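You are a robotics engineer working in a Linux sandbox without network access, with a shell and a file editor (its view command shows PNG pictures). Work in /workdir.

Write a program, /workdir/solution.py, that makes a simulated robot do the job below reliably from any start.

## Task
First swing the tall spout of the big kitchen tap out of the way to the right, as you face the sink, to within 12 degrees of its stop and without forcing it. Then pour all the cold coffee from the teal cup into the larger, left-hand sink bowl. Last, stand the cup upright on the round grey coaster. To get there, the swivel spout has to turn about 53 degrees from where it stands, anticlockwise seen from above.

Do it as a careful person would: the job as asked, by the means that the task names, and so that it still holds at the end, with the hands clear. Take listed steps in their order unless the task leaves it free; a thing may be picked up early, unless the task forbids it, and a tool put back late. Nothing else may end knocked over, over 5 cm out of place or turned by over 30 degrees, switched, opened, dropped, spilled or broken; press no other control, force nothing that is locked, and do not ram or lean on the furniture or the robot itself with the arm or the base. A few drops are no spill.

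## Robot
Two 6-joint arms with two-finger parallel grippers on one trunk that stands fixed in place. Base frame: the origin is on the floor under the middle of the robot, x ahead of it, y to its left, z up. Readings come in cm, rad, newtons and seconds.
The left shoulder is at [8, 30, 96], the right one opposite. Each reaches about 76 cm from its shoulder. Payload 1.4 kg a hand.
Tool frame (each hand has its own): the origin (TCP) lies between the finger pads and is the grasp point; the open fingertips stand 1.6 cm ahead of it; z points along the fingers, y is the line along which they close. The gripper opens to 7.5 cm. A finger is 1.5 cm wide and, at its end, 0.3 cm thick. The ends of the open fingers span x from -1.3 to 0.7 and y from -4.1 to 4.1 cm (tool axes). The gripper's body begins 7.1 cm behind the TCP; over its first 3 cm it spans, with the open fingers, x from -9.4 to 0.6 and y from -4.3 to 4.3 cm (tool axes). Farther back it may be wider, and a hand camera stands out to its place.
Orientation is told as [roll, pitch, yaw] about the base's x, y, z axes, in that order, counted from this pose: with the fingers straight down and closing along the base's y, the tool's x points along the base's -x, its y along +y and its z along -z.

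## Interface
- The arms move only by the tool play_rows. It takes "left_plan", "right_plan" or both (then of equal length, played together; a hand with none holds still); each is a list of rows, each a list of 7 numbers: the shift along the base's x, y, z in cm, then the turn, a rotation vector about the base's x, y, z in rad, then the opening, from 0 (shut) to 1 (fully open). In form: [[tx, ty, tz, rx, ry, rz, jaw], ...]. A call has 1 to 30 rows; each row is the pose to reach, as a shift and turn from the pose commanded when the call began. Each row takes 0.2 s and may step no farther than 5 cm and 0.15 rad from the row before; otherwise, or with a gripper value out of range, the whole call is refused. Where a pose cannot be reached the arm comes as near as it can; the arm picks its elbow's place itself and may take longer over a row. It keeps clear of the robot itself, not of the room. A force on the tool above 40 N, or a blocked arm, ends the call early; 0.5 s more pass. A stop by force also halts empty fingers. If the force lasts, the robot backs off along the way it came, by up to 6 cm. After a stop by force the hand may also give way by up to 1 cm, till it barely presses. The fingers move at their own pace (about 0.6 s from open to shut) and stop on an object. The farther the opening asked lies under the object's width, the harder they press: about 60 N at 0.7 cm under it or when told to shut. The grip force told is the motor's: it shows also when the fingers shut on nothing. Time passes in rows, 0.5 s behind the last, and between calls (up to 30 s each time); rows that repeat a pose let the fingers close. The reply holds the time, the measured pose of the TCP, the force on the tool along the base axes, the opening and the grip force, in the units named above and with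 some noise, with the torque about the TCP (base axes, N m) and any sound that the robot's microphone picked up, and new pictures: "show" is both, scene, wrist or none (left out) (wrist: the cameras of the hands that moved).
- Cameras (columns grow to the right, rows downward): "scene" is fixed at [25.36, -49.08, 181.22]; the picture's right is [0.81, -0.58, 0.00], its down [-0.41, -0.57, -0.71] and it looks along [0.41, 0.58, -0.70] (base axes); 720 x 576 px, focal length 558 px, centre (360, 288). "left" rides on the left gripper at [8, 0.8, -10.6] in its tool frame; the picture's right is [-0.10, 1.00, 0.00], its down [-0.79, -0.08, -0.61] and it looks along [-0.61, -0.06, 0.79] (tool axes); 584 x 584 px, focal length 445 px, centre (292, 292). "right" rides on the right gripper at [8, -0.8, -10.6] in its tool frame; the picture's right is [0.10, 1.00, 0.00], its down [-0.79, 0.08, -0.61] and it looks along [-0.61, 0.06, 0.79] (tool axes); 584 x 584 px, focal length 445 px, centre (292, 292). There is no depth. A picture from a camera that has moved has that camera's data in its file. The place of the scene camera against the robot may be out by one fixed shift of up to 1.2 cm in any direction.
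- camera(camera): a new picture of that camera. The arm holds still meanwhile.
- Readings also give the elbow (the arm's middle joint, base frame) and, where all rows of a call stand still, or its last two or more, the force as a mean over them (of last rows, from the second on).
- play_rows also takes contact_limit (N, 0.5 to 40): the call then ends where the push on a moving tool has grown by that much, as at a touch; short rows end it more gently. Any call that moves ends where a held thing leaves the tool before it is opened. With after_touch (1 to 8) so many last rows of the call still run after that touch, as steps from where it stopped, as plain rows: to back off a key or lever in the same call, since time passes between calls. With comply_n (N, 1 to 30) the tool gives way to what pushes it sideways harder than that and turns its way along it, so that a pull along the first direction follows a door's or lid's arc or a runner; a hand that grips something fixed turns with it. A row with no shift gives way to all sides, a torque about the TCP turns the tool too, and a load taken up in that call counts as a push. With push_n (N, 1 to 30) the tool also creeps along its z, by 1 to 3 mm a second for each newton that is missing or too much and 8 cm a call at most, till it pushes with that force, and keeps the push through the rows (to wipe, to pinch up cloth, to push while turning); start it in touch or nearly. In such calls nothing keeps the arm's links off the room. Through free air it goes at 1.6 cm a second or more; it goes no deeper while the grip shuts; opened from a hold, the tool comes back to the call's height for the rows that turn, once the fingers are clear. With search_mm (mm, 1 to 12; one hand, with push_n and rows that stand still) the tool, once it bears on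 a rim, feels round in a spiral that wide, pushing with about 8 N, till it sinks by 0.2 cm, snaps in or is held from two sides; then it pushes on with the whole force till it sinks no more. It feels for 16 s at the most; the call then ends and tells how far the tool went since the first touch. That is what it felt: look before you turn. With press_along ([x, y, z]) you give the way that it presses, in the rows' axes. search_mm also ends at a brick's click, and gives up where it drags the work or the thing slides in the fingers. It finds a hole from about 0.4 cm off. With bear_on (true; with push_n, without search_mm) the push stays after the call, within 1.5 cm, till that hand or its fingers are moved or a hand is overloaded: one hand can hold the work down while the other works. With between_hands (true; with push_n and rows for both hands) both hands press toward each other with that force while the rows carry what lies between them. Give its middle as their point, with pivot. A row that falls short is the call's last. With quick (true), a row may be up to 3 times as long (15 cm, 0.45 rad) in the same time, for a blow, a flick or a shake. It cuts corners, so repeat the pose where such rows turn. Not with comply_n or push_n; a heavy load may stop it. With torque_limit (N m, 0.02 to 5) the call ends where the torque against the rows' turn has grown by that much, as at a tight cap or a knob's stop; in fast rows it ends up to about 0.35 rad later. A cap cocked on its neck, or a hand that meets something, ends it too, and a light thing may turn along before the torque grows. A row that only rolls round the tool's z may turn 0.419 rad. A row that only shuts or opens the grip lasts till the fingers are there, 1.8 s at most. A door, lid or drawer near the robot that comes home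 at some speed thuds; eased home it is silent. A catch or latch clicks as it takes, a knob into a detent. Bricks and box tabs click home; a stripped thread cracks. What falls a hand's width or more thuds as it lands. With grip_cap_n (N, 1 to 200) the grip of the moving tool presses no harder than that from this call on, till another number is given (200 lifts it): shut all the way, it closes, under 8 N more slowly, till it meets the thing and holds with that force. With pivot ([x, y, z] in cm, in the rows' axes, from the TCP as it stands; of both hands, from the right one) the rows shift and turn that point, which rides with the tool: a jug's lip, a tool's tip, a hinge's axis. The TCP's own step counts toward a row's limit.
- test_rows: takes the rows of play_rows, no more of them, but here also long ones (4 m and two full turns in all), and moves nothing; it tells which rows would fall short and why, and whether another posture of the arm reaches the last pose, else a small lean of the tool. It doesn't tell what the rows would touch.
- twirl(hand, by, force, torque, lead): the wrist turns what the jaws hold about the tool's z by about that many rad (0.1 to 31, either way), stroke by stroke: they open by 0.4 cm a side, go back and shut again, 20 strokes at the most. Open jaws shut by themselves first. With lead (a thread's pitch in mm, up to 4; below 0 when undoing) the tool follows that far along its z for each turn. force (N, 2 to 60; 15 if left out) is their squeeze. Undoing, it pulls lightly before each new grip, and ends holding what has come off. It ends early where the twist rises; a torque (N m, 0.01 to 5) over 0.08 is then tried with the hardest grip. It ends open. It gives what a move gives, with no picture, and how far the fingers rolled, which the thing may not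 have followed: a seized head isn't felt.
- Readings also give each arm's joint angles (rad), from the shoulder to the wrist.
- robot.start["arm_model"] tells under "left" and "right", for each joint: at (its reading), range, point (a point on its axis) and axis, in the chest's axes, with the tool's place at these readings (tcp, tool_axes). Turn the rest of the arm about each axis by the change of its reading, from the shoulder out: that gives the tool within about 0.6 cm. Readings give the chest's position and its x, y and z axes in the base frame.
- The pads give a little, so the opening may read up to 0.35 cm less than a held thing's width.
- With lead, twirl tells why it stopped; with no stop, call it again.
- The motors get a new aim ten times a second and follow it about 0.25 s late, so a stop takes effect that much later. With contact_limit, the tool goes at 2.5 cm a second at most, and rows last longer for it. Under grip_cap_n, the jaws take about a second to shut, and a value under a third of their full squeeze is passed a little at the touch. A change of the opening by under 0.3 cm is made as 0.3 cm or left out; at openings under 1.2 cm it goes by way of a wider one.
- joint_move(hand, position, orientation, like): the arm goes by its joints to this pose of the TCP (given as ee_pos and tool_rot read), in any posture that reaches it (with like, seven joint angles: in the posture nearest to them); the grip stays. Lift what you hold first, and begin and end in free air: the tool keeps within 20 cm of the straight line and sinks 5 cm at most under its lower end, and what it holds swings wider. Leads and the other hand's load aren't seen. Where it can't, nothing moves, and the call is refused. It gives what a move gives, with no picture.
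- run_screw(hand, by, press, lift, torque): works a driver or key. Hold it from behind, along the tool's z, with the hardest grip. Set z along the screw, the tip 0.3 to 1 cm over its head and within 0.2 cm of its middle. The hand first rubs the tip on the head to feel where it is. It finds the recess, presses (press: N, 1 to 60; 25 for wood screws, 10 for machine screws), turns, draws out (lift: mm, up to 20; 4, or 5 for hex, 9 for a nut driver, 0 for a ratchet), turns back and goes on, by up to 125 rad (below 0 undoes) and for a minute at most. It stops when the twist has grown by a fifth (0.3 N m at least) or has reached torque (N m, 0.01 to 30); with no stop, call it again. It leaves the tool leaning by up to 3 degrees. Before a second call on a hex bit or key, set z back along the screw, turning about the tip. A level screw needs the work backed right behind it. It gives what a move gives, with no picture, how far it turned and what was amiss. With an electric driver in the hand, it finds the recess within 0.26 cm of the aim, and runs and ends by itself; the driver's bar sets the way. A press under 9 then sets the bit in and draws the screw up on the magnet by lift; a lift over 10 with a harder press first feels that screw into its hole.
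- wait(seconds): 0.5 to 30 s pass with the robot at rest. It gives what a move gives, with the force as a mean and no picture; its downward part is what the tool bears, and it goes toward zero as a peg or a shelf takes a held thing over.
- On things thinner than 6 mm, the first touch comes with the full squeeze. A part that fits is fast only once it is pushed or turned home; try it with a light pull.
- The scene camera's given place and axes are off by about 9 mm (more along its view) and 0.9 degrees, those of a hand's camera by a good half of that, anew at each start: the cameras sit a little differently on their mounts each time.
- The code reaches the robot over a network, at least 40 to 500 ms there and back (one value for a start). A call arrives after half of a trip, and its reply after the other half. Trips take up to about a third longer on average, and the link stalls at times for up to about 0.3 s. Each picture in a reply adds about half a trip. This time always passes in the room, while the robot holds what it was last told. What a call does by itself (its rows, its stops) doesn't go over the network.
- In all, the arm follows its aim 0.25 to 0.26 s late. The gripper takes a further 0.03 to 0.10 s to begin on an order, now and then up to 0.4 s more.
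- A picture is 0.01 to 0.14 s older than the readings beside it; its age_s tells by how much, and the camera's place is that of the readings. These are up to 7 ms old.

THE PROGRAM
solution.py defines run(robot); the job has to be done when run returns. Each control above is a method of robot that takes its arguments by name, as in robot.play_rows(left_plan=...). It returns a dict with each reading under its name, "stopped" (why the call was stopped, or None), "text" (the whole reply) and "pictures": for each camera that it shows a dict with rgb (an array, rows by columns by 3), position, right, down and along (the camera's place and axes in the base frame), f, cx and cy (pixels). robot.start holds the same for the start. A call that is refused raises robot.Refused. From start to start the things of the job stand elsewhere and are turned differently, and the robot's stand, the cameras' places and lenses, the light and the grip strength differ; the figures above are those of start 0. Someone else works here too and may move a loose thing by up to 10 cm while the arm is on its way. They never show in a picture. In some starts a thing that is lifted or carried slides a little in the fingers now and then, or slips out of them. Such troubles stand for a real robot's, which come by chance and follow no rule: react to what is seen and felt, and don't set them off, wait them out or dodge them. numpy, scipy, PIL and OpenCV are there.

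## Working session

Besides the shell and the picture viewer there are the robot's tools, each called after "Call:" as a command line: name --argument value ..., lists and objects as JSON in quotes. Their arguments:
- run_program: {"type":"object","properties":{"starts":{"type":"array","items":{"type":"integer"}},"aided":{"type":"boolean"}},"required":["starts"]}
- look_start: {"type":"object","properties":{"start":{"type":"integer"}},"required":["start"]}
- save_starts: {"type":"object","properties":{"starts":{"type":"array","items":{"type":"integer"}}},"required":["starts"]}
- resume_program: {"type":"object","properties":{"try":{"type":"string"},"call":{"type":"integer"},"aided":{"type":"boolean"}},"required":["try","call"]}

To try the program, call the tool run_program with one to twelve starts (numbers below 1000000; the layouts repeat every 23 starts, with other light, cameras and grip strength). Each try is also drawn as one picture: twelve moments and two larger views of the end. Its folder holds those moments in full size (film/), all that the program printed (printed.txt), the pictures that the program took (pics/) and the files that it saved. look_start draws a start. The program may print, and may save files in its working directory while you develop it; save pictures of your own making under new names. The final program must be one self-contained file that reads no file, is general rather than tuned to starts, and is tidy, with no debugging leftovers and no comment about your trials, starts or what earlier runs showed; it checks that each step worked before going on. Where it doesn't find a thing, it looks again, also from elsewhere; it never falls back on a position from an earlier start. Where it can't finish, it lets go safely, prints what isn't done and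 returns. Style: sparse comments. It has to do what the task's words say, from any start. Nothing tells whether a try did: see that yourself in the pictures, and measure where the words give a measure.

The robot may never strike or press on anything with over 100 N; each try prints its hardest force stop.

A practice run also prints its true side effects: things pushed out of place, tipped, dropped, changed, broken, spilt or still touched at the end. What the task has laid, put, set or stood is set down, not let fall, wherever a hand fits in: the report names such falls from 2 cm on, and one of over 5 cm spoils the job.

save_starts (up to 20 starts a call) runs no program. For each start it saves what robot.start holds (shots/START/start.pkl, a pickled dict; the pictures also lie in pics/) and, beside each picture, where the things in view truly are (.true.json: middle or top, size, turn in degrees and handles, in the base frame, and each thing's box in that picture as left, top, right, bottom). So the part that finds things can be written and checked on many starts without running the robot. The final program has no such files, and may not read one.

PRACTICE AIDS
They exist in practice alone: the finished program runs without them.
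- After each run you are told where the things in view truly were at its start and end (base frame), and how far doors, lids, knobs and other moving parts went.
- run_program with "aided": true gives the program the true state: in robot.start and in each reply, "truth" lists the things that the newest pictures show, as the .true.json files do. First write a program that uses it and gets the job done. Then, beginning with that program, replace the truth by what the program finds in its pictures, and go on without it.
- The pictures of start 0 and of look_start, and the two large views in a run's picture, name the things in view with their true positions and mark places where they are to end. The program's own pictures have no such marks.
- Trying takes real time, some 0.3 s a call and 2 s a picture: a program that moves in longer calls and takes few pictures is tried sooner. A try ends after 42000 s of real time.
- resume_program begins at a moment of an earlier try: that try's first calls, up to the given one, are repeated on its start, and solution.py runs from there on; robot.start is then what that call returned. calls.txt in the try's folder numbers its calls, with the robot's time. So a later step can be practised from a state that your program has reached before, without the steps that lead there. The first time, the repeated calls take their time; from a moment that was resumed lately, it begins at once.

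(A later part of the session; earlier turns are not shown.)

View /workdir/v/a.png

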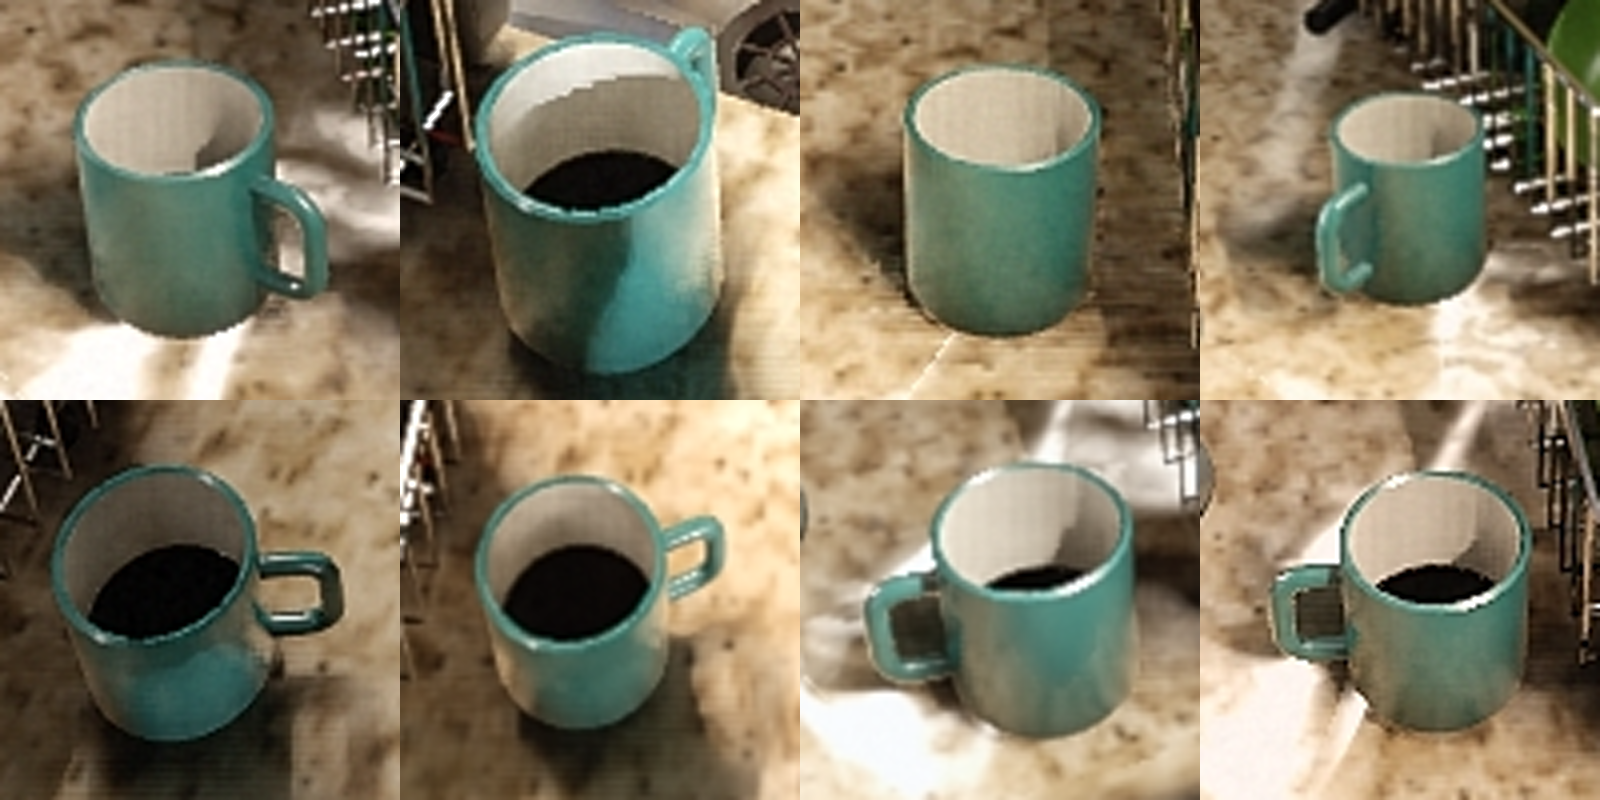

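```bash
mkdir -p /workdir/src; cd /workdir; cat > src/kin.py <<'E'
import numpy as np
from scipy.spatial.transform import Rotation

UP = np.array([0.0, 0.0, 1.0])
TOOL_DOWN = np.diag([-1.0, 1.0, -1.0])
SIDE = {"left": 1.0, "right": -1.0}
UPPER_ARM, FOREARM, FOREARM_BEND, WRIST_LINK = 26.4, 25.22, 0.2403, 7.38
WRIST_IN_TOOL = np.array([-4.35, 0.0, -16.66])
LOW = np.array([-2.583, -1.536, 0.035, -1.536, -1.536, -2.059])
HIGH = np.array([2.583, 2.059, 3.054, 1.536, 1.536, 2.059])


def turn(vector):
    return Rotation.from_rotvec(np.asarray(vector, float)).as_matrix()


def rotvec(matrix):
    return Rotation.from_matrix(matrix).as_rotvec()


def about(axis, angle):
    i, j = {"x": (1, 2), "y": (2, 0), "z": (0, 1)}[axis]
    m = np.eye(3)
    m[i, i] = m[j, j] = np.cos(angle)
    m[j, i] = np.sin(angle)
    m[i, j] = -m[j, i]
    return m


def heading(angle):
    return np.array([np.cos(angle), np.sin(angle), 0.0])


def wrap(angle):
    return (angle + np.pi) % (2 * np.pi) - np.pi


def tool(yaw, lean, roll=0.0):
    """Tool axes: leaning forward from straight down, facing yaw, rolled about its z."""
    return about("z", yaw) @ about("y", -lean) @ TOOL_DOWN @ about("z", roll)


def arm_root(hand):
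    return np.array([6.0, 30.0 * SIDE[hand], 96.0])


def forward(hand, q):
    """Joints: azimuth, shoulder, elbow, wrist pitch, wrist yaw, roll."""
    fore, pitch = q[1] + q[2] - FOREARM_BEND, q[1] + q[2] + q[3]
    swing = about("z", q[0])
    wrist = np.array([2.0, 0.0, 0.0])
    for length, a in ((UPPER_ARM, q[1]), (FOREARM, fore), (WRIST_LINK, pitch)):
        wrist = wrist + length * np.array([np.sin(a), 0.0, np.cos(a)])
    axes = swing @ about("y", pitch - np.pi) @ about("x", q[4]) @ TOOL_DOWN @ about("z", q[5])
    return arm_root(hand) + swing @ wrist - axes @ WRIST_IN_TOOL, axes


def inverse(hand, pos, axes):
    """Elbow-up joints for a pose, and the room left to the nearest limit (negative: out of reach)."""
    wrist = pos + axes @ WRIST_IN_TOOL - arm_root(hand)
    azimuth = np.arctan2(wrist[1], wrist[0])
    local = about("z", -azimuth) @ axes
    yaw = np.arcsin(np.clip(local[1, 2], -1, 1))
    pitch = np.pi + wrap(np.arctan2(local[0, 2], local[2, 2]) - np.pi)
    rest = (about("y", pitch - np.pi) @ about("x", yaw) @ TOOL_DOWN).T @ local
    roll = np.arctan2(rest[1, 0], rest[0, 0])
    out = np.hypot(wrist[0], wrist[1]) - 2.0 - WRIST_LINK * np.sin(pitch)
    rise = wrist[2] - WRIST_LINK * np.cos(pitch)
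    span = np.hypot(out, rise)
    bend = np.arccos(np.clip((span ** 2 - UPPER_ARM ** 2 - FOREARM ** 2) / (2 * UPPER_ARM * FOREARM), -1, 1))
    shoulder = np.arctan2(out, rise) - np.arctan2(FOREARM * np.sin(bend), UPPER_ARM + FOREARM * np.cos(bend))
    elbow = bend + FOREARM_BEND
    q = np.array([azimuth, shoulder, elbow, pitch - shoulder - elbow, yaw, roll])
    room = min((q - LOW).min(), (HIGH - q).min(), (UPPER_ARM + FOREARM - span) / 5.0)
    return q, room
E
cat > t1.py <<'E'
import sys;sys.path.insert(0,'src')
from kin import *
import pickle,json
np.set_printoptions(precision=3,suppress=True,linewidth=150)
for s in [0,1,4,19]:
    d=pickle.load(open(f'shots/{s}/start.pkl','rb'))
    for h in SIDE:
        R=Rotation.from_euler('xyz',d[h+'_tool_rot']).as_matrix()@TOOL_DOWN
        q,room=inverse(h,np.array(d[h+'_ee_pos']),R)
        print(h,q,d[h+'_joint angles'],forward(h,q)[0]-d[h+'_ee_pos'])
D=np.radians
for s in list(range(10))+list(range(11,23)):
    t={x['name']:x for x in json.load(open(f'shots/{s}/pics/000_scene.true.json'))['things']}
    c=np.array(t['teal coffee cup']['centre']);k=np.array(t['slate coaster']['centre'])
    az=np.arctan2(c[1]-30,c[0]-6);ak=np.arctan2(k[1]-30,k[0]-6)
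    out=[]
    for p in [30,35,40,45,50,55,60]:
        out.append(min(inverse('left',np.array([c[0],c[1],z]),tool(az,D(p)))[1] for z in (99,106)))
    o2=[inverse('left',np.array([k[0],k[1],100]),tool(ak,D(p)))[1] for p in (30,45,60)]
    piv=np.array(t['swivel spout']['pivot']);o3=[]
    for h in SIDE:
      for a in (169,220):
        P=piv+24.55*heading(D(a));P[2]=112
        r=P-arm_root(h);
        best=max((inverse(h,P,tool(np.arctan2(r[1],r[0]),D(p)))[1],p) for p in range(70,125,3))
        o3.append((round(float(best[0]),2),best[1]))
    print(s,np.array(out),np.array(o2),o3)
E
python3 t1.py
```

```text
left [0.004 0.136 2.067 0.936 0.005 0.004] [-0.003, 0.138, 0.0, 2.065, 0.935, 1.576, -0.005] [-0.  0.  0.]
right [-0.004  0.138  2.068  0.943  0.007 -0.002] [-0.003, 0.138, 0.0, 2.068, 0.942, 1.564, -0.003] [0. 0. 0.]
left [0.632 0.022 1.586 1.528 0.008 0.629] [-0.63, 0.023, 0.0, 1.585, 1.527, 1.58, -0.627] [-0. -0.  0.]
right [0.22  0.892 0.95  1.296 0.004 0.213] [0.22, 0.894, 0.0, 0.946, 1.297, 1.566, 0.213] [0. 0. 0.]
left [-0.004  0.909  0.933  1.297 -0.005  0.005] [0.003, 0.911, 0.0, 0.93, 1.297, 1.566, -0.005] [0. 0. 0.]
right [ 0.221  0.903  0.946  1.29  -0.005  0.214] [0.22, 0.906, 0.0, 0.944, 1.29, 1.574, 0.213] [0. 0. 0.]
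left [ 0.269  0.119  2.066  0.968 -0.009  0.279] [-0.269, 0.122, 0.0, 2.063, 0.969, 1.562, -0.279] [-0.  0. -0.]
right [0.214 0.89  0.951 1.288 0.009 0.221] [0.213, 0.894, 0.0, 0.946, 1.292, 1.562, 0.22] [-0.  0.  0.]
0 [-0.82  -0.407  0.013  0.438  0.846  1.033  1.21 ] [0.677 1.083 0.855] [(-0.46, 112), (-3.65, 109), (1.01, 100), (0.71, 112)]
1 [0.34  0.513 0.672 0.826 0.976 1.082 0.977] [0.706 0.956 0.666] [(0.97, 100), (-2.19, 112), (1.41, 82), (1.34, 85)]
2 [0.268 0.469 0.643 0.806 0.964 1.119 1.059] [0.704 1.003 0.707] [(0.59, 112), (-2.89, 109), (1.42, 79), (1.33, 85)]
3 [-0.919 -0.505 -0.085  0.34   0.766  1.02   1.2  ] [0.673 1.083 0.867] [(-0.46, 112), (-3.65, 109), (1.01, 100), (0.71, 112)]
4 [-0.021  0.385  0.595  0.773  0.94   1.103  1.158] [0.704 1.005 0.709] [(1.4, 79), (0.77, 109), (0.74, 112), (1.18, 91)]
5 [-0.446 -0.036  0.381  0.714  0.898  1.072  1.24 ] [0.706 0.961 0.671] [(0.37, 112), (-2.91, 109), (1.25, 88), (1.14, 94)]
6 [-0.195  0.212  0.563  0.751  0.925  1.092  1.209] [0.699 0.877 0.599] [(0.37, 112), (-2.91, 109), (1.25, 88), (1.14, 94)]
7 [-1.141 -0.726 -0.305  0.121  0.547  0.971  1.175] [0.662 1.081 0.902] [(-0.99, 112), (-4.3, 109), (1.08, 97), (0.66, 112)]
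8 [0.037 0.408 0.604 0.779 0.945 1.106 1.141] [0.684 1.083 0.827] [(0.37, 112), (-2.91, 109), (1.25, 88), (1.14, 94)]
9 [-0.877 -0.464 -0.044  0.381  0.807  1.026  1.204] [0.652 1.078 0.93 ] [(-0.99, 112), (-4.3, 109), (1.08, 97), (0.66, 112)]
11 [0.326 0.503 0.666 0.822 0.974 1.102 0.997] [0.692 1.082 0.795] [(1.4, 79), (0.77, 109), (0.74, 112), (1.18, 91)]
12 [-0.14   0.267  0.574  0.759  0.93   1.095  1.192] [0.691 1.082 0.8  ] [(0.37, 112), (-2.91, 109), (1.25, 88), (1.14, 94)]
13 [-0.611 -0.199  0.219  0.643  0.877  1.056  1.228] [0.695 1.081 0.78 ] [(0.02, 112), (-3.04, 109), (0.85, 106), (0.69, 112)]
14 [-0.133  0.274  0.575  0.759  0.931  1.096  1.19 ] [0.7   0.881 0.602] [(0.37, 112), (-2.91, 109), (1.25, 88), (1.14, 94)]
15 [-0.813 -0.4    0.02   0.445  0.847  1.034  1.21 ] [0.683 1.083 0.833] [(0.02, 112), (-3.04, 109), (0.85, 106), (0.69, 112)]
16 [-0.77  -0.357  0.063  0.487  0.854  1.039  1.214] [0.686 1.083 0.819] [(-0.46, 112), (-3.65, 109), (1.01, 100), (0.71, 112)]
17 [0.347 0.517 0.675 0.828 0.978 1.072 0.967] [0.627 1.069 0.992] [(0.37, 112), (-2.91, 109), (1.25, 88), (1.14, 94)]
18 [0.099 0.423 0.613 0.785 0.949 1.109 1.123] [0.701 1.042 0.742] [(-0.19, 112), (-3.59, 109), (1.27, 85), (1.15, 94)]
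19 [-0.262  0.146  0.549  0.742  0.918  1.087  1.229] [0.702 0.901 0.619] [(0.37, 112), (-2.91, 109), (1.25, 88), (1.14, 94)]
20 [0.266 0.468 0.643 0.806 0.963 1.119 1.06 ] [0.702 0.9   0.618] [(0.37, 112), (-2.91, 109), (1.25, 88), (1.14, 94)]
21 [0.268 0.469 0.643 0.806 0.964 1.119 1.058] [0.688 1.083 0.81 ] [(1.4, 79), (0.77, 109), (0.74, 112), (1.18, 91)]
22 [-0.038  0.369  0.592  0.771  0.939  1.102  1.163] [0.705 0.988 0.694] [(0.37, 112), (-2.91, 109), (1.25, 88), (1.14, 94)]
```

```bash
cd /workdir; cat > t2.py <<'E'
import sys;sys.path.insert(0,'src')
from kin import *
np.set_printoptions(precision=2,suppress=True,linewidth=170)
D=np.radians
def pose(lip,yaw,p,side,d,th):
    # side=+1: fingers on left wall. d: pour dir in grasp frame (angle from forward)
    dv=heading(d);ax=np.cross(UP,dv)
    T=turn(ax*th);Z=about('z',yaw)
    tcp_from_lip=np.array([0,side*3.5,-1.2])-3.7*dv
    return lip+Z@T@tcp_from_lip, Z@T@tool(0,p)
def lowest(h,q):
    pos,R=forward(h,q)
    pts=[pos+R@np.array([x,y,z]) for x in(-9.4,.6) for y in (-4.5,4.5) for z in(-7,-11)]+[pos+R@np.array([10,y,-11]) for y in(-2,2)]
    W=pos+R@WRIST_IN_TOOL
    pitch=q[1]+q[2]+q[3];J5=W-7.38*about('z',q[0])@np.array([np.sin(pitch),0,np.cos(pitch)])
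    return min(p[2] for p in pts),W-[0,0,4],J5-[0,0,4]
for lip in ([64,-3,101],[55,20,101],[64,-8,101]):
  lip=np.array(lip,float);az=np.arctan2(lip[1]-30,lip[0]-6)
  print('lip',lip)
  for p in (45,55):
    for d in (-90,-110,-130,-150):
      best=None
      for dy in range(-60,61,10):
        qs=[inverse('left',*pose(lip,az+D(dy),D(p),1,D(d),D(th))) for th in range(0,121,10)]
        m=min(r for q,r in qs)
        if best is None or m>best[0]: best=(m,dy,qs)
      print(p,d,round(best[0],2),best[1],best[2][-1][0],lowest('left',best[2][-1][0]))
E
python3 t2.py
```

```text
lip [ 64.  -3. 101.]
45 -90 -1.01 0 [-0.78  1.57  0.24 -0.83  0.88  2.44] (np.float64(96.72411394880776), array([ 48.59, -11.9 ,  96.41]), array([44.23, -7.6 , 92.29]))
45 -110 -0.83 20 [-0.75  1.64  0.24 -1.13  0.69  2.34] (np.float64(96.47506523038463), array([ 48.68, -10.08,  93.68]), array([44.99, -6.61, 88.31]))
45 -130 -1.01 30 [-0.7   1.56  0.55 -1.49  0.4   2.01] (np.float64(95.89786997918907), array([49.34, -6.72, 90.85]), array([46.05, -3.94, 84.86]))
45 -150 -1.23 30 [-0.62  1.61  0.57 -1.71  0.14  1.44] (np.float64(93.96332785255935), array([50.96, -2.08, 88.36]), array([48.25, -0.14, 81.78]))
55 -90 -0.24 0 [-0.76  1.18  0.93 -0.95  0.75  2.29] (np.float64(96.93358358212897), array([47.42, -9.59, 97.28]), array([42.51, -4.89, 94.39]))
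55 -110 -0.16 10 [-0.7   1.16  1.18 -1.38  0.37  2.1 ] (np.float64(95.91385427183047), array([47.41, -4.72, 93.79]), array([42.76, -0.82, 89.6 ]))
55 -130 -0.24 30 [-0.66  1.39  0.92 -1.6   0.22  1.95] (np.float64(95.12157481082585), array([49.35, -3.76, 90.36]), array([45.57, -0.82, 84.75]))
55 -150 -0.46 30 [-0.57  1.69  0.46 -1.7  -0.06  1.4 ] (np.float64(94.44624274372399), array([52.56,  0.27, 87.4 ]), array([49.88,  1.98, 80.73]))
lip [ 55.  20. 101.]
45 -90 -0.1 -30 [-0.45  0.53  2.28 -1.63  0.41  2.12] (np.float64(96.7257794221152), array([38.26, 14.22, 96.41]), array([32.14, 17.22, 93.56]))
45 -110 -0.46 0 [-0.46  0.75  2.14 -1.99  0.45  2.08] (np.float64(96.44289721138969), array([39.77, 13.11, 93.65]), array([34.62, 15.69, 89.04]))
45 -130 -0.74 30 [-0.46  0.98  1.89 -2.27  0.45  2.08] (np.float64(95.89786997918908), array([42.22, 11.91, 90.85]), array([38.52, 13.76, 84.74]))
45 -150 -0.91 60 [-0.45  1.21  1.53 -2.44  0.39  2.09] (np.float64(93.96332785255935), array([45.61, 10.91, 88.36]), array([43.68, 11.84, 81.3 ]))
55 -90 0.0 -40 [-0.31  0.39  2.42 -1.53 -0.04  2.  ] (np.float64(96.93358358212897), array([37.16, 20.07, 97.28]), array([30.43, 22.22, 95.16]))
55 -110 -0.4 10 [-0.46  0.73  2.15 -1.94  0.43  2.15] (np.float64(95.91385427183046), array([39.77, 13.21, 93.79]), array([34.4 , 15.88, 89.48]))
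55 -130 -0.7 50 [-0.48  1.05  1.75 -2.24  0.5   2.37] (np.float64(95.12157481082586), array([43.95, 10.36, 90.36]), array([40.48, 12.16, 84.1 ]))
55 -150 -0.91 60 [-0.4   1.18  1.66 -2.45  0.22  2.01] (np.float64(94.44624274372397), array([44.92, 13.67, 87.4 ]), array([42.31, 14.76, 80.58]))
lip [ 64.  -8. 101.]
45 -90 -1.48 0 [-0.83  1.56  0.24 -0.82  0.88  2.43] (np.float64(96.70860200782988), array([ 46.38, -14.07,  96.39]), array([42.22, -9.54, 92.32]))
45 -110 -1.31 20 [-0.81  1.64  0.24 -1.12  0.68  2.33] (np.float64(96.64256700885468), array([ 46.54, -12.31,  93.85]), array([43.02, -8.63, 88.51]))
45 -130 -1.48 30 [-0.76  1.7   0.24 -1.32  0.4   2.  ] (np.float64(96.15086648645476), array([47.76, -9.5 , 91.11]), array([44.62, -6.53, 85.13]))
45 -150 -1.7 30 [-0.68  1.76  0.24 -1.53  0.13  1.44] (np.float64(94.31809824122547), array([49.63, -5.12, 88.72]), array([47.03, -3.03, 82.14]))
55 -90 -0.67 0 [-0.81  1.38  0.53 -0.74  0.74  2.29] (np.float64(96.93358358212896), array([ 47.04, -13.53,  97.28]), array([42.38, -8.58, 94.41]))
55 -110 -0.51 20 [-0.78  1.49  0.52 -1.1   0.53  2.23] (np.float64(95.91385427183046), array([ 47.71, -11.56,  93.79]), array([43.58, -7.45, 89.26]))
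55 -130 -0.71 30 [-0.72  1.6   0.48 -1.37  0.21  1.95] (np.float64(95.12157481082586), array([49.34, -7.84, 90.36]), array([45.72, -4.69, 84.75]))
55 -150 -0.94 30 [-0.63  1.78  0.24 -1.58 -0.06  1.4 ] (np.float64(94.91547028322695), array([51.01, -2.73, 87.87]), array([48.45, -0.86, 81.2 ]))
```

```bash
cd /workdir; cat > t3.py <<'E'
import sys;sys.path.insert(0,'src')
from kin import *
from scipy.optimize import minimize
np.set_printoptions(precision=2,suppress=True,linewidth=170)
D=np.radians
def geo(q,p,side):
    pos,R=forward('left',q)
    C=R@tool(0,p).T   # cup frame
    a=C[:,2];ctr=pos+C@np.array([0,-side*3.5,1.5])
    dn=-UP+a*a[2];dn/=np.linalg.norm(dn)
    lip=ctr+3.7*dn
    W=pos+R@WRIST_IN_TOOL
    pitch=q[1]+q[2]+q[3];J5=W-7.38*about('z',q[0])@np.array([np.sin(pitch),0,np.cos(pitch)])
    E=arm_root('left')+about('z',q[0])@np.array([2+26.4*np.sin(q[1]),0,26.4*np.cos(q[1])])
    return a,lip,W,J5,E,np.degrees(np.arctan2(*(C.T@dn)[[1,0]]))
for sink in ([69.3,-11.6],[69.3,-1.6],[59.3,-11.6],[59.3,18.4]):
  for p in (45,52,60):
    for side in (1,-1):
      def cons(q):
        a,lip,W,J5,E,d=geo(q,D(p),side)
        return np.array([(np.cos(D(112))-a[2])*30,6-np.hypot(lip[0]-sink[0]+3,lip[1]-sink[1]-3),W[2]-99,J5[2]-99,E[2]-100])
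      best=None
      for q0 in ([-.6,1,1,-.6,0,1.9*side],[-.6,.6,1.6,-1,.4*side,1.9*side]):
        lo=LOW+.08;lo[2]=.5
        r=minimize(lambda q:geo(q,D(p),side)[1][2],q0,constraints={'type':'ineq','fun':cons},bounds=list(zip(lo,HIGH-.08)),method='SLSQP')
        if r.success and(best is None or r.fun<best.fun):best=r
      if best is None: print(sink,p,side,None);continue
      print(sink,p,side,best.x,*geo(best.x,D(p),side))
E
python3 t3.py
```

```text
[69.3, -11.6] 45 1 [-0.3   1.1   1.07 -0.74 -1.46  1.98] [-0.46  0.8  -0.37] [62.11 -4.31 95.48] [59.83 13.1  99.98] [52.85 15.29 99.  ] [ 30.36  22.35 107.96] -67.61557966722721
[69.3, -11.6] 45 -1 [-0.8   1.09  1.09 -0.74  1.46 -1.98] [-0.93  0.05 -0.37] [61.68 -4.78 95.48] [ 45.08 -10.52  99.98] [40.01 -5.26 99.  ] [ 23.68  11.67 108.1 ] 67.61557967892435
[69.3, -11.6] 52 1 [-0.82  1.31  0.5   0.26  0.93  1.98] [-0.66 -0.65 -0.37] [61.25 -5.37 90.94] [ 46.2  -13.47  99.  ] [ 41.82  -8.73 102.59] [ 24.7    9.78 102.68] -44.32654341035489
[69.3, -11.6] 52 -1 [-0.31  1.31  0.5   0.26 -0.93 -1.98] [ 0.32  0.87 -0.37] [61.25 -5.37 90.94] [62.31 11.69 99.  ] [ 56.17  13.68 102.59] [ 32.19  21.48 102.68] 44.326539631666726
[69.3, -11.6] 60 1 [-0.8   1.29  0.5   0.48  0.75  1.98] [-0.73 -0.58 -0.37] [61.25 -5.37 88.34] [ 46.38 -11.94  99.  ] [ 42.48  -7.89 103.77] [ 24.99  10.28 103.28] -34.56151502966859
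[69.3, -11.6] 60 -1 [-0.33  1.29  0.5   0.48 -0.75 -1.98] [ 0.22  0.9  -0.37] [61.25 -5.37 88.34] [61.   10.89 99.  ] [ 55.68  12.73 103.77] [ 31.86  21.01 103.28] 34.56151161621177
[69.3, -1.6] 45 1 [-0.17  0.9   1.48 -0.94 -1.46  1.98] [-0.57  0.73 -0.37] [61.13  4.44 95.48] [56.53 21.39 99.98] [49.32 22.62 99.  ] [ 28.3   26.2  112.48] -67.61557967371944
[69.3, -1.6] 45 -1 [-0.6   1.13  1.01 -0.71  1.46 -1.98] [-0.92 -0.13 -0.37] [68.17  6.77 95.48] [53.08 -2.21 99.98] [47.04  1.92 99.  ] [ 27.37  15.38 107.23] 67.61557968778396
[69.3, -1.6] 52 1 [-0.71  1.22  0.6   0.68  0.95  1.98] [-0.68 -0.63 -0.37] [61.14  4.46 89.92] [48.73 -6.89 99.  ] [ 45.36  -3.98 104.89] [ 26.27  12.5  105.1 ] -18.51692227188327
[69.3, -1.6] 52 -1 [-0.17  1.22  0.61  0.67 -0.95 -1.98] [ 0.05  0.93 -0.37] [60.79  3.78 89.92] [61.63 20.57 99.  ] [ 57.25  21.31 104.89] [ 32.38  25.53 105.16] 18.516517650707158
[69.3, -1.6] 60 1 [-0.69  1.2   0.62  0.75  0.8   1.98] [-0.71 -0.6  -0.37] [61.34  4.77 87.72] [49.1  -5.51 99.  ] [ 46.03  -2.98 105.21] [ 26.57  13.05 105.45] -15.941709308489319
[69.3, -1.6] 60 -1 [-0.21  1.22  0.58  0.77 -0.8  -1.98] [ 0.02  0.93 -0.37] [60.39  2.42 87.72] [60.8 18.4 99. ] [ 56.91  19.22 105.21] [ 32.24  24.45 105.  ] 15.941450081900777
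[59.3, -11.6] 45 1 [-0.49  1.13  1.01 -0.71 -1.46  1.98] [-0.3   0.88 -0.37] [ 55.24 -14.51  95.48] [56.27  3.02 99.98] [49.82  6.48 99.  ] [ 28.82  17.76 107.23] -67.61557968790595
[59.3, -11.6] 45 -1 [-0.95  0.79  1.69 -1.04  1.46 -1.98] [-0.91  0.19 -0.37] [51.16 -5.51 95.48] [33.91 -8.81 99.98] [29.64 -2.87 99.  ] [ 18.09  13.19 114.63] 67.61557966686678
[59.3, -11.6] 52 1 [-0.91  1.01  1.01  0.48  0.95  1.98] [-0.79 -0.48 -0.37] [53.27 -3.43 89.92] [ 38.89 -12.14  99.  ] [ 36.15  -8.63 104.89] [ 20.97  10.82 110.09] -18.51694482907897
[59.3, -11.6] 52 -1 [-0.37  0.98  1.06  0.45 -0.95 -1.98] [ 0.23  0.9  -0.37] [51.3  -5.29 89.92] [55.44 11.   99.  ] [ 51.29  12.6  104.89] [ 28.37  21.41 110.65] 18.516940515218728
[59.3, -11.6] 60 1 [-0.91  0.97  1.06  0.54  0.8   1.98] [-0.82 -0.42 -0.37] [52.23 -4.19 87.72] [ 38.01 -11.5   99.  ] [ 35.58  -8.34 105.21] [ 20.56  11.12 110.83] -15.941713421465627
[59.3, -11.6] 60 -1 [-0.35  1.    1.02  0.56 -0.8  -1.98] [ 0.15  0.91 -0.37] [53.11 -3.66 87.72] [55.71 12.11 99.  ] [ 51.97  13.45 105.22] [ 28.74  21.82 110.34] 15.941715874127903
[59.3, 18.4] 45 1 [ 0.15  0.75  1.76 -1.08 -1.46  1.98] [-0.77  0.52 -0.37] [61.72 22.42 95.48] [52.   37.05 99.98] [44.77 35.94 99.  ] [ 25.76  33.03 115.32] -67.61557968735825
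[59.3, 18.4] 45 -1 [-0.58  0.46  2.32 -1.34  1.46 -1.98] [-0.91 -0.15 -0.37] [50.47 19.97 95.48] [35.58 10.67 99.98] [29.45 14.67 99.  ] [ 17.4   22.55 119.71] 67.61557967743387
[59.3, 18.4] 52 1 [-0.54  0.53  1.85  0.17  0.98  1.91] [-0.53 -0.76 -0.37] [50.54 22.81 89.92] [40.87  9.06 99.  ] [ 37.34  11.18 105.12] [ 19.16  22.1  118.78] -18.51692970514531
[59.3, 18.4] 52 -1 [ 0.25  0.54  1.83  0.18 -0.98 -1.9 ] [-0.29  0.88 -0.37] [50.97 24.15 89.92] [45.77 40.13 99.  ] [ 41.83  39.13 105.16] [ 21.15  33.86 118.61] 18.516937068235293
[59.3, 18.4] 60 1 [-0.6   0.61  1.71  0.32  0.84  1.89] [-0.61 -0.7  -0.37] [51.6  17.81 87.72] [41.15  5.72 99.  ] [ 38.23   7.74 105.47] [ 20.06  20.29 117.66] -15.941619410690764
[59.3, 18.4] 60 -1 [ 0.24  0.52  1.86  0.19 -0.8  -1.98] [-0.38  0.84 -0.37] [51.79 25.15 87.72] [45.19 39.71 99.  ] [ 41.33  38.76 105.21] [ 20.75  33.66 118.87] 15.941732477584937
```

```bash
cd /workdir; cat > src/exp_motion.py <<'E'
import pickle
D = np.radians
LOG = []


class Rig:
    def __init__(self, robot):
        self.robot = robot
        self.last = robot.start
        self.cmd = {h: self.pose(h) for h in SIDE}
        self.jaw = {h: min(1.0, robot.start[h + "_gripper_width"] / 7.5) for h in SIDE}

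    def pose(self, hand):
        r = self.last
        return np.array(r[hand + "_ee_pos"], float), Rotation.from_euler("xyz", r[hand + "_tool_rot"]).as_matrix() @ TOOL_DOWN

    def note(self, tag, r):
        self.last = r if "left_ee_pos" in r else self.last
        LOG.append((tag, r, dict(self.cmd)))

    def play(self, paths, tag="", **kw):
        n = max(len(p) for p in paths.values())
        for k in range(0, n, 30):
            plans = {}
            for h, p in paths.items():
                p = (p + [p[-1]] * n)[:n][k:k + 30]
                p0, R0 = self.cmd[h]
                plans[h + "_plan"] = [[*map(float, a - p0), *map(float, rotvec(b @ R0.T)), float(self.jaw[h])] for a, b in p]
                self.cmd[h] = p[-1]
            r = self.robot.play_rows(**plans, **kw)
            self.note(tag, r)
            for h in paths:
                p, R = self.pose(h)
                print(tag, h, "t", r["time"], "pos", p.round(1), "err", (p - self.cmd[h][0]).round(2), np.degrees(rotvec(R @ self.cmd[h][1].T)).round(1),
                      "F", r[h + "_contact_force"], "w", r[h + "_gripper_width"], r[h + "_grip_force"], r["stopped"])
        return r

    def line(self, hand, way, step=3.0, swing=0.1):
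        p0, R0 = self.cmd[hand]
        out = []
        for p, R in way:
            p = np.array(p, float)
            rv = rotvec(R @ R0.T)
            n = max(1, int(np.ceil(max(np.linalg.norm(p - p0) / step, np.linalg.norm(rv) / swing))))
            out += [(p0 + (p - p0) * i / n, turn(rv * i / n) @ R0) for i in range(1, n + 1)]
            p0, R0 = p, R
        bad = min(inverse(hand, *x)[1] for x in out)
        if bad < 0:
            print("unreachable", hand, bad)
        return out

    def go(self, hand, way, tag="", step=3.0, swing=0.1, **kw):
        path = self.line(hand, way, step, swing)
        return self.play({hand: path + [path[-1]] * 2}, tag, **kw)

    def look(self, cam, tag=""):
        r = self.robot.camera(camera=cam)
        self.note(tag, r)
        return r

    def save(self):
        pickle.dump(LOG, open("log.pkl", "wb"))
E
cat > src/e1.py <<'E'
def run(robot):
    g = Rig(robot)
    T = {t["name"]: t for t in robot.start["truth"]} if isinstance(robot.start["truth"], list) else None
    print(type(robot.start["truth"]), str(robot.start["truth"])[:300])
    try:
        paths = {}
        for h in SIDE:
            p, R = g.cmd[h]
            paths[h] = g.line(h, [([p[0], p[1], 102], tool(0, D(10))), ([28, 30 * SIDE[h], 106], tool(0, D(20)))])
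        g.play(paths, "park", show="both")
        print(g.last["text"])
        r = g.look("scene", "scene")
        print(r.keys(), r["text"])
        cup = np.array(T["teal coffee cup"]["centre"]); cup[2] = 100
        az = np.arctan2(cup[1] - 30, cup[0] - 6)
        for back, up, lean in ((22, 5, 20), (14, 5, 30), (8, 7, 50), (3, 5, 50)):
            g.go("left", [(cup - back * heading(az) + up * UP, tool(az, D(lean)))], "look", show="wrist")
        g.go("left", [([35, 25, 108], tool(0, D(30)))], "back")
        head = np.array(T["swivel spout"]["handles"][0])
        v = head - arm_root("right"); az = np.arctan2(v[1], v[0])
        for back, up, lean in ((30, 0, 60), (18, 0, 70), (12, 0, 90), (5, 0, 95)):
            g.go("right", [(head - back * heading(az) + up * UP, tool(az, D(lean)))], "spout", show="wrist")
        g.look("scene", "scene")
        g.go("right", [([40, -22, 108], tool(0, D(55)))], "back")
        g.go("right", [([33, -12, 104], tool(D(80), D(55)))], "side")
        g.go("left", [([33, 8, 100], tool(D(-10), D(5)))], "show")
        g.look("right", "side")
        g.jaw["left"] = 0.0
        g.go("left", [([33, 8, 100], tool(D(-10), D(5)))] * 3, "show", show="wrist")
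        g.jaw["left"] = 0.45
        g.go("left", [([33, 8, 100], tool(D(-100), D(5)))], "show", show="wrist")
        g.look("right", "side")
    finally:
        g.save()
E
cat src/kin.py src/exp_motion.py src/e1.py > solution.py
```

```text
(no output)
```

Call:
run_program --starts '[0]' --aided true

```text
start 0: the program ran to its end; ended at 39 s after 19 calls; force stops 0; side effects: none; picture: runs/003_start0/film.png
truly, at the start (base frame, cm): swivel spout middle [89.0, -13.7, 113.7], turned to -35.0 degrees (shut -49.0, open 21.0); teal coffee cup middle [61.0, 25.9, 95.8], turned -105.0 degrees; sink middle [69.3, -6.6, 77.5], turned -90.0 degrees; slate coaster middle [47.3, 25.2, 91.8], turned 102.0 degrees; blue sponge middle [65.0, -28.7, 88.9]; cutlery drawer middle [64.6, 42.3, 77.7], slid to 0.0 (shut 0.0, open 44.5)
truly, at the end (base frame, cm): swivel spout middle [89.0, -13.7, 113.7], turned to -35.0 degrees (shut -49.0, open 21.0); teal coffee cup middle [61.0, 25.9, 95.8], turned -105.0 degrees; sink middle [69.3, -6.6, 77.5], turned -90.0 degrees; slate coaster middle [47.3, 25.2, 91.8], turned 102.0 degrees; blue sponge middle [65.0, -28.7, 88.9]; fork middle [72.3, 17.7, 102.4], turned 90.0 degrees; fork middle [73.8, 14.8, 102.6], turned -90.0 degrees; sink stopper middle [61.0, 2.0, 69.4], turned -90.0 degrees; fork middle [75.3, 14.9, 102.5], turned -90.0 degrees
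truly, parts that move: swivel spout turns from -49 (shut) to 21 (open) degrees: -35 at the start, -35 to -35 on the way, -35 at the end; cutlery drawer slides from 0 (shut) to 445 (open) mm: 0 at the start, 0 to 0 on the way, 0 at the end; tap lever turns from 0 (shut) to 48 (open) degrees: 0 at the start, 0 to 0 on the way, 0 at the end; hand soap pump slides from 0 (shut) to 12 (open) mm: -0 at the start, -0 to -0 on the way, -0 at the end
.1
left_ee_pos: [28.11, 30.12, 106.06]
left_tool_rot: [0.002, -0.351, 0.003]
left_contact_force: [1.0, -0.9, -0.2]
left_torque: [0.02, -0.05, 0.03]
left_gripper_width: 7.5
left_grip_force: 0.1
left_joint angles: [-0.003, -0.293, 0.0, 1.744, 1.34, 1.573, 0.0]
left_elbow: [0.43, 29.99, 121.3]
right_ee_pos: [27.99, -30.0, 105.81]
right_tool_rot: [-0.002, -0.344, 0.0]
right_contact_force: [0.5, -1.8, -2.7]
right_torque: [0.0, -0.03, 0.03]
right_gripper_width: 7.5
right_grip_force: 0.1
right_joint angles: [0.002, -0.295, 0.0, 1.756, 1.337, 1.573, 0.002]
right_elbow: [0.31, -29.99, 121.31]
left joints allow a turn about the tool's z of: [2.269, -2.269]
right joints allow a turn about the tool's z of: [2.269, -2.269]
chest position: [0.01, 0.01, 95.98]
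chest axes: [[1.0, 0.0, 0.0], [0.0, 1.0, 0.0], [0.0, 0.0, 1.0]]
dict_keys(['stopped', 'text', 'taken', 'truth', 'pictures']) taken
look left t 4.6 pos [ 38.8  27.6 105. ] err [-0.26  0.09  0.01] [0.  0.  0.5] F [-3.6, 1.5, -2.1] w 7.5 0.0 None
look left t 6.4 pos [ 46.6  27.  105.1] err [-0.43  0.1   0.11] [0.1 0.4 0.3] F [-5.0, 0.5, -3.1] w 7.5 0.0 None
look left t 8.5 pos [ 53.1  26.6 106.6] err [ 0.04  0.12 -0.38] [0.2 0.6 0.3] F [4.5, 0.1, 2.3] w 7.5 0.1 None
look left t 10.2 pos [ 57.6  26.3 105.2] err [-0.4   0.14  0.23] [0.2 0.2 0.4] F [-5.4, 0.8, -2.1] w 7.5 0.1 None
back left t 13.0 pos [ 35.3  25.  107.9] err [ 0.31 -0.02 -0.08] [-0.2 -0.2 -0.1] F [2.0, 0.1, 2.1] w 7.5 0.1 None
spout right t 15.8 pos [ 44.3 -19.  113.4] err [-0.23 -0.11  0.41] [ 0.3 -0.  -0.3] F [-0.2, -1.2, 1.9] w 7.5 0.0 None
spout right t 17.8 pos [ 55.7 -15.6 112.6] err [-0.44 -0.06 -0.38] [-0.1  0.7 -0.1] F [-7.5, -2.7, -5.8] w 7.5 0.0 None
spout right t 19.8 pos [ 61.6 -14.  113.7] err [-0.24 -0.03  0.73] [ 0.3 -0.3 -0.1] F [-0.6, 0.5, 3.1] w 7.5 0.1 None
spout right t 21.6 pos [ 68.1 -12.  112.9] err [-0.46 -0.07 -0.07] [-0.2  0.5 -0.2] F [-5.1, -1.6, -1.0] w 7.5 0.1 None
back right t 25.4 pos [ 40.1 -22.  108. ] err [0.13 0.03 0.05] [ 0.3 -0.5  0.3] F [2.7, -1.7, 1.4] w 7.5 0.2 None
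side right t 29.3 pos [ 33.  -12.2 103.9] err [ 0.   -0.2  -0.12] [-0.3 -0.  -0.4] F [-3.3, 0.7, -2.6] w 7.5 0.0 None
show left t 31.8 pos [ 33.1   8.2 100.1] err [0.07 0.19 0.09] [ 0.1 -0.5  0.2] F [-3.0, 2.7, -2.3] w 7.5 0.1 None
show left t 34.3 pos [ 33.1   8.1 100.1] err [0.08 0.1  0.12] [ 0.  -0.4  0. ] F [1.7, 1.3, 0.4] w 0.0 46.3 None
show left t 38.7 pos [33.2  8.  99.7] err [ 0.25 -0.05 -0.28] [0.4 0.1 0.3] F [3.3, -3.0, 2.7] w 3.39 0.0 None
```

```bash
cd /workdir; ls -R runs/003_start0; cat runs/003_start0/calls.txt; head -c 1500 runs/003_start0/printed.txt
cat > sheet.py <<'E'
import sys,cv2,numpy as np
out=sys.argv[1];cols=int(sys.argv[2]);sc=float(sys.argv[3]);ims=[]
for f in sys.argv[4:]:
    im=cv2.imread(f)
    if 'left' in f.split('/')[-1] or 'right' in f.split('/')[-1]: im=im[::-1,::-1].copy()
    cv2.putText(im,'/'.join(f.split('/')[-3::2])[:-4],(5,20),0,0.6,(0,255,255),2)
    ims.append(im)
H=max(i.shape[0] for i in ims);W=max(i.shape[1] for i in ims)
ims=[cv2.copyMakeBorder(i,0,H-i.shape[0],0,W-i.shape[1],0) for i in ims]
while len(ims)%cols: ims.append(ims[0]*0)
m=np.vstack([np.hstack(ims[i:i+cols]) for i in range(0,len(ims),cols)])
cv2.imwrite(out,cv2.resize(m,None,fx=sc,fy=sc,interpolation=cv2.INTER_AREA))
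E
python3 sheet.py v/a.png 4 0.85 $(ls runs/003_start0/pics/*{left,right}.png | sort | grep -v 000_)
```

```text
runs/003_start0:
calls.txt
film
film.png
log.pkl
pics
printed.txt
solution.py

runs/003_start0/film:
00_0s.png
01_2s.png
02_3s.png
03_3s.png
04_9s.png
05_16s.png
06_22s.png
07_22s.png
08_29s.png
09_29s.png
10_39s.png
11_39s.png

runs/003_start0/pics:
000_left.json
000_left.png
000_right.json
000_right.png
000_scene.json
000_scene.png
001_left.json
001_left.png
001_right.json
001_right.png
001_scene.json
001_scene.png
002_scene.json
002_scene.png
003_left.json
003_left.png
004_left.json
004_left.png
005_left.json
005_left.png
007_left.json
007_left.png
009_right.json
009_right.png
011_right.json
011_right.png
012_right.json
012_right.png
013_right.json
013_right.png
015_scene.json
015_scene.png
020_right.json
020_right.png
021_left.json
021_left.png
022_left.json
022_left.png
024_right.json
024_right.png
1 2.1 s play_rows
2 2.6 s camera
3 4.6 s play_rows
4 6.4 s play_rows
5 8.5 s play_rows
6 10.2 s play_rows
7 13.0 s play_rows
8 15.8 s play_rows
9 17.8 s play_rows
10 19.8 s play_rows
11 21.6 s play_rows
12 21.9 s camera
13 25.4 s play_rows
14 29.3 s play_rows
15 31.8 s play_rows
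16 32.0 s camera
17 34.3 s play_rows
18 38.7 s play_rows
19 39.0 s camera
<class 'list'> [{'name': 'swivel spout', 'centre': [89.0, -13.7, 113.7], 'handles': [[73.4, -10.6, 113.0]], 'moves': 'turns', 'axis': [0.0, 0.0, 1.0], 'pivot': [97.5, -15.3, 91.5], 'now': -35.0, 'shut_open': [-49.0, 21.0]}, {'name': 'teal coffee cup', 'centre': [61.0, 25.9, 95.8], 'size': [11.0, 7.4, 8.5], 'yaw': 
park left t 2.1 pos [ 28.1  30.1 106.1] err [0.11 0.12 0.06] [ 0.1 -0.1  0.2] F [1.0, -0.9, -0.2] w 7.5 0.1 None
park right t 2.1 pos [ 28.  -30.  105.8] err [-0.01  0.   -0.19] [-0.1  0.3 -0. ] F [0.5, -1.8, -2.7] w 7.5 0.1 None
time: 2.1
left_ee_pos: [28.11, 30.12, 106.06]
left_tool_rot: [0.002, -0.351, 0.003]
left_contact_force: [1.0, -0.9, -0.2]
left_torque: [0.02, -0.05, 0.03]
left_gripper_width: 7.5
left_grip_force: 0.1
left_joint angles: [-0.003, -0.293, 0.0, 1.744, 1.34, 1.573, 0.0]
left_elbow: [0.43, 29.99, 121.3]
right_ee_pos: [27.99, -30.0, 105.81]
right_tool_rot: [-0.002, -0.344, 0.0]
right_contact_force: [0.5, -1.8, -2.7]
right_torque: [0.0, -0.03, 0.03]
right_gripper_width: 7.5
right_grip_force: 0.1
right_joint angles: [0.002, -0.295, 0.0, 1.756, 1.337, 1.573, 0.002]
right_elbow: [0.31, -29.99, 121.31]
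left joints allow a turn about the tool's z of: [2.269, -2.269]
right joints allow a turn about the tool's z of: [2.269, -2.269]
chest position: [0.01, 0.01, 95.98]
chest axes: [[1.0, 0.0, 0.0], [0.0, 1.0, 0.0], [0.0, 0.0, 1.0]]
dict_keys(['stopped', 'text', 'taken', 'truth', 'pictures']) taken
look left t 4.6 pos [ 38.8  27.6 105. ] err [-0.26  0.09  0.
```

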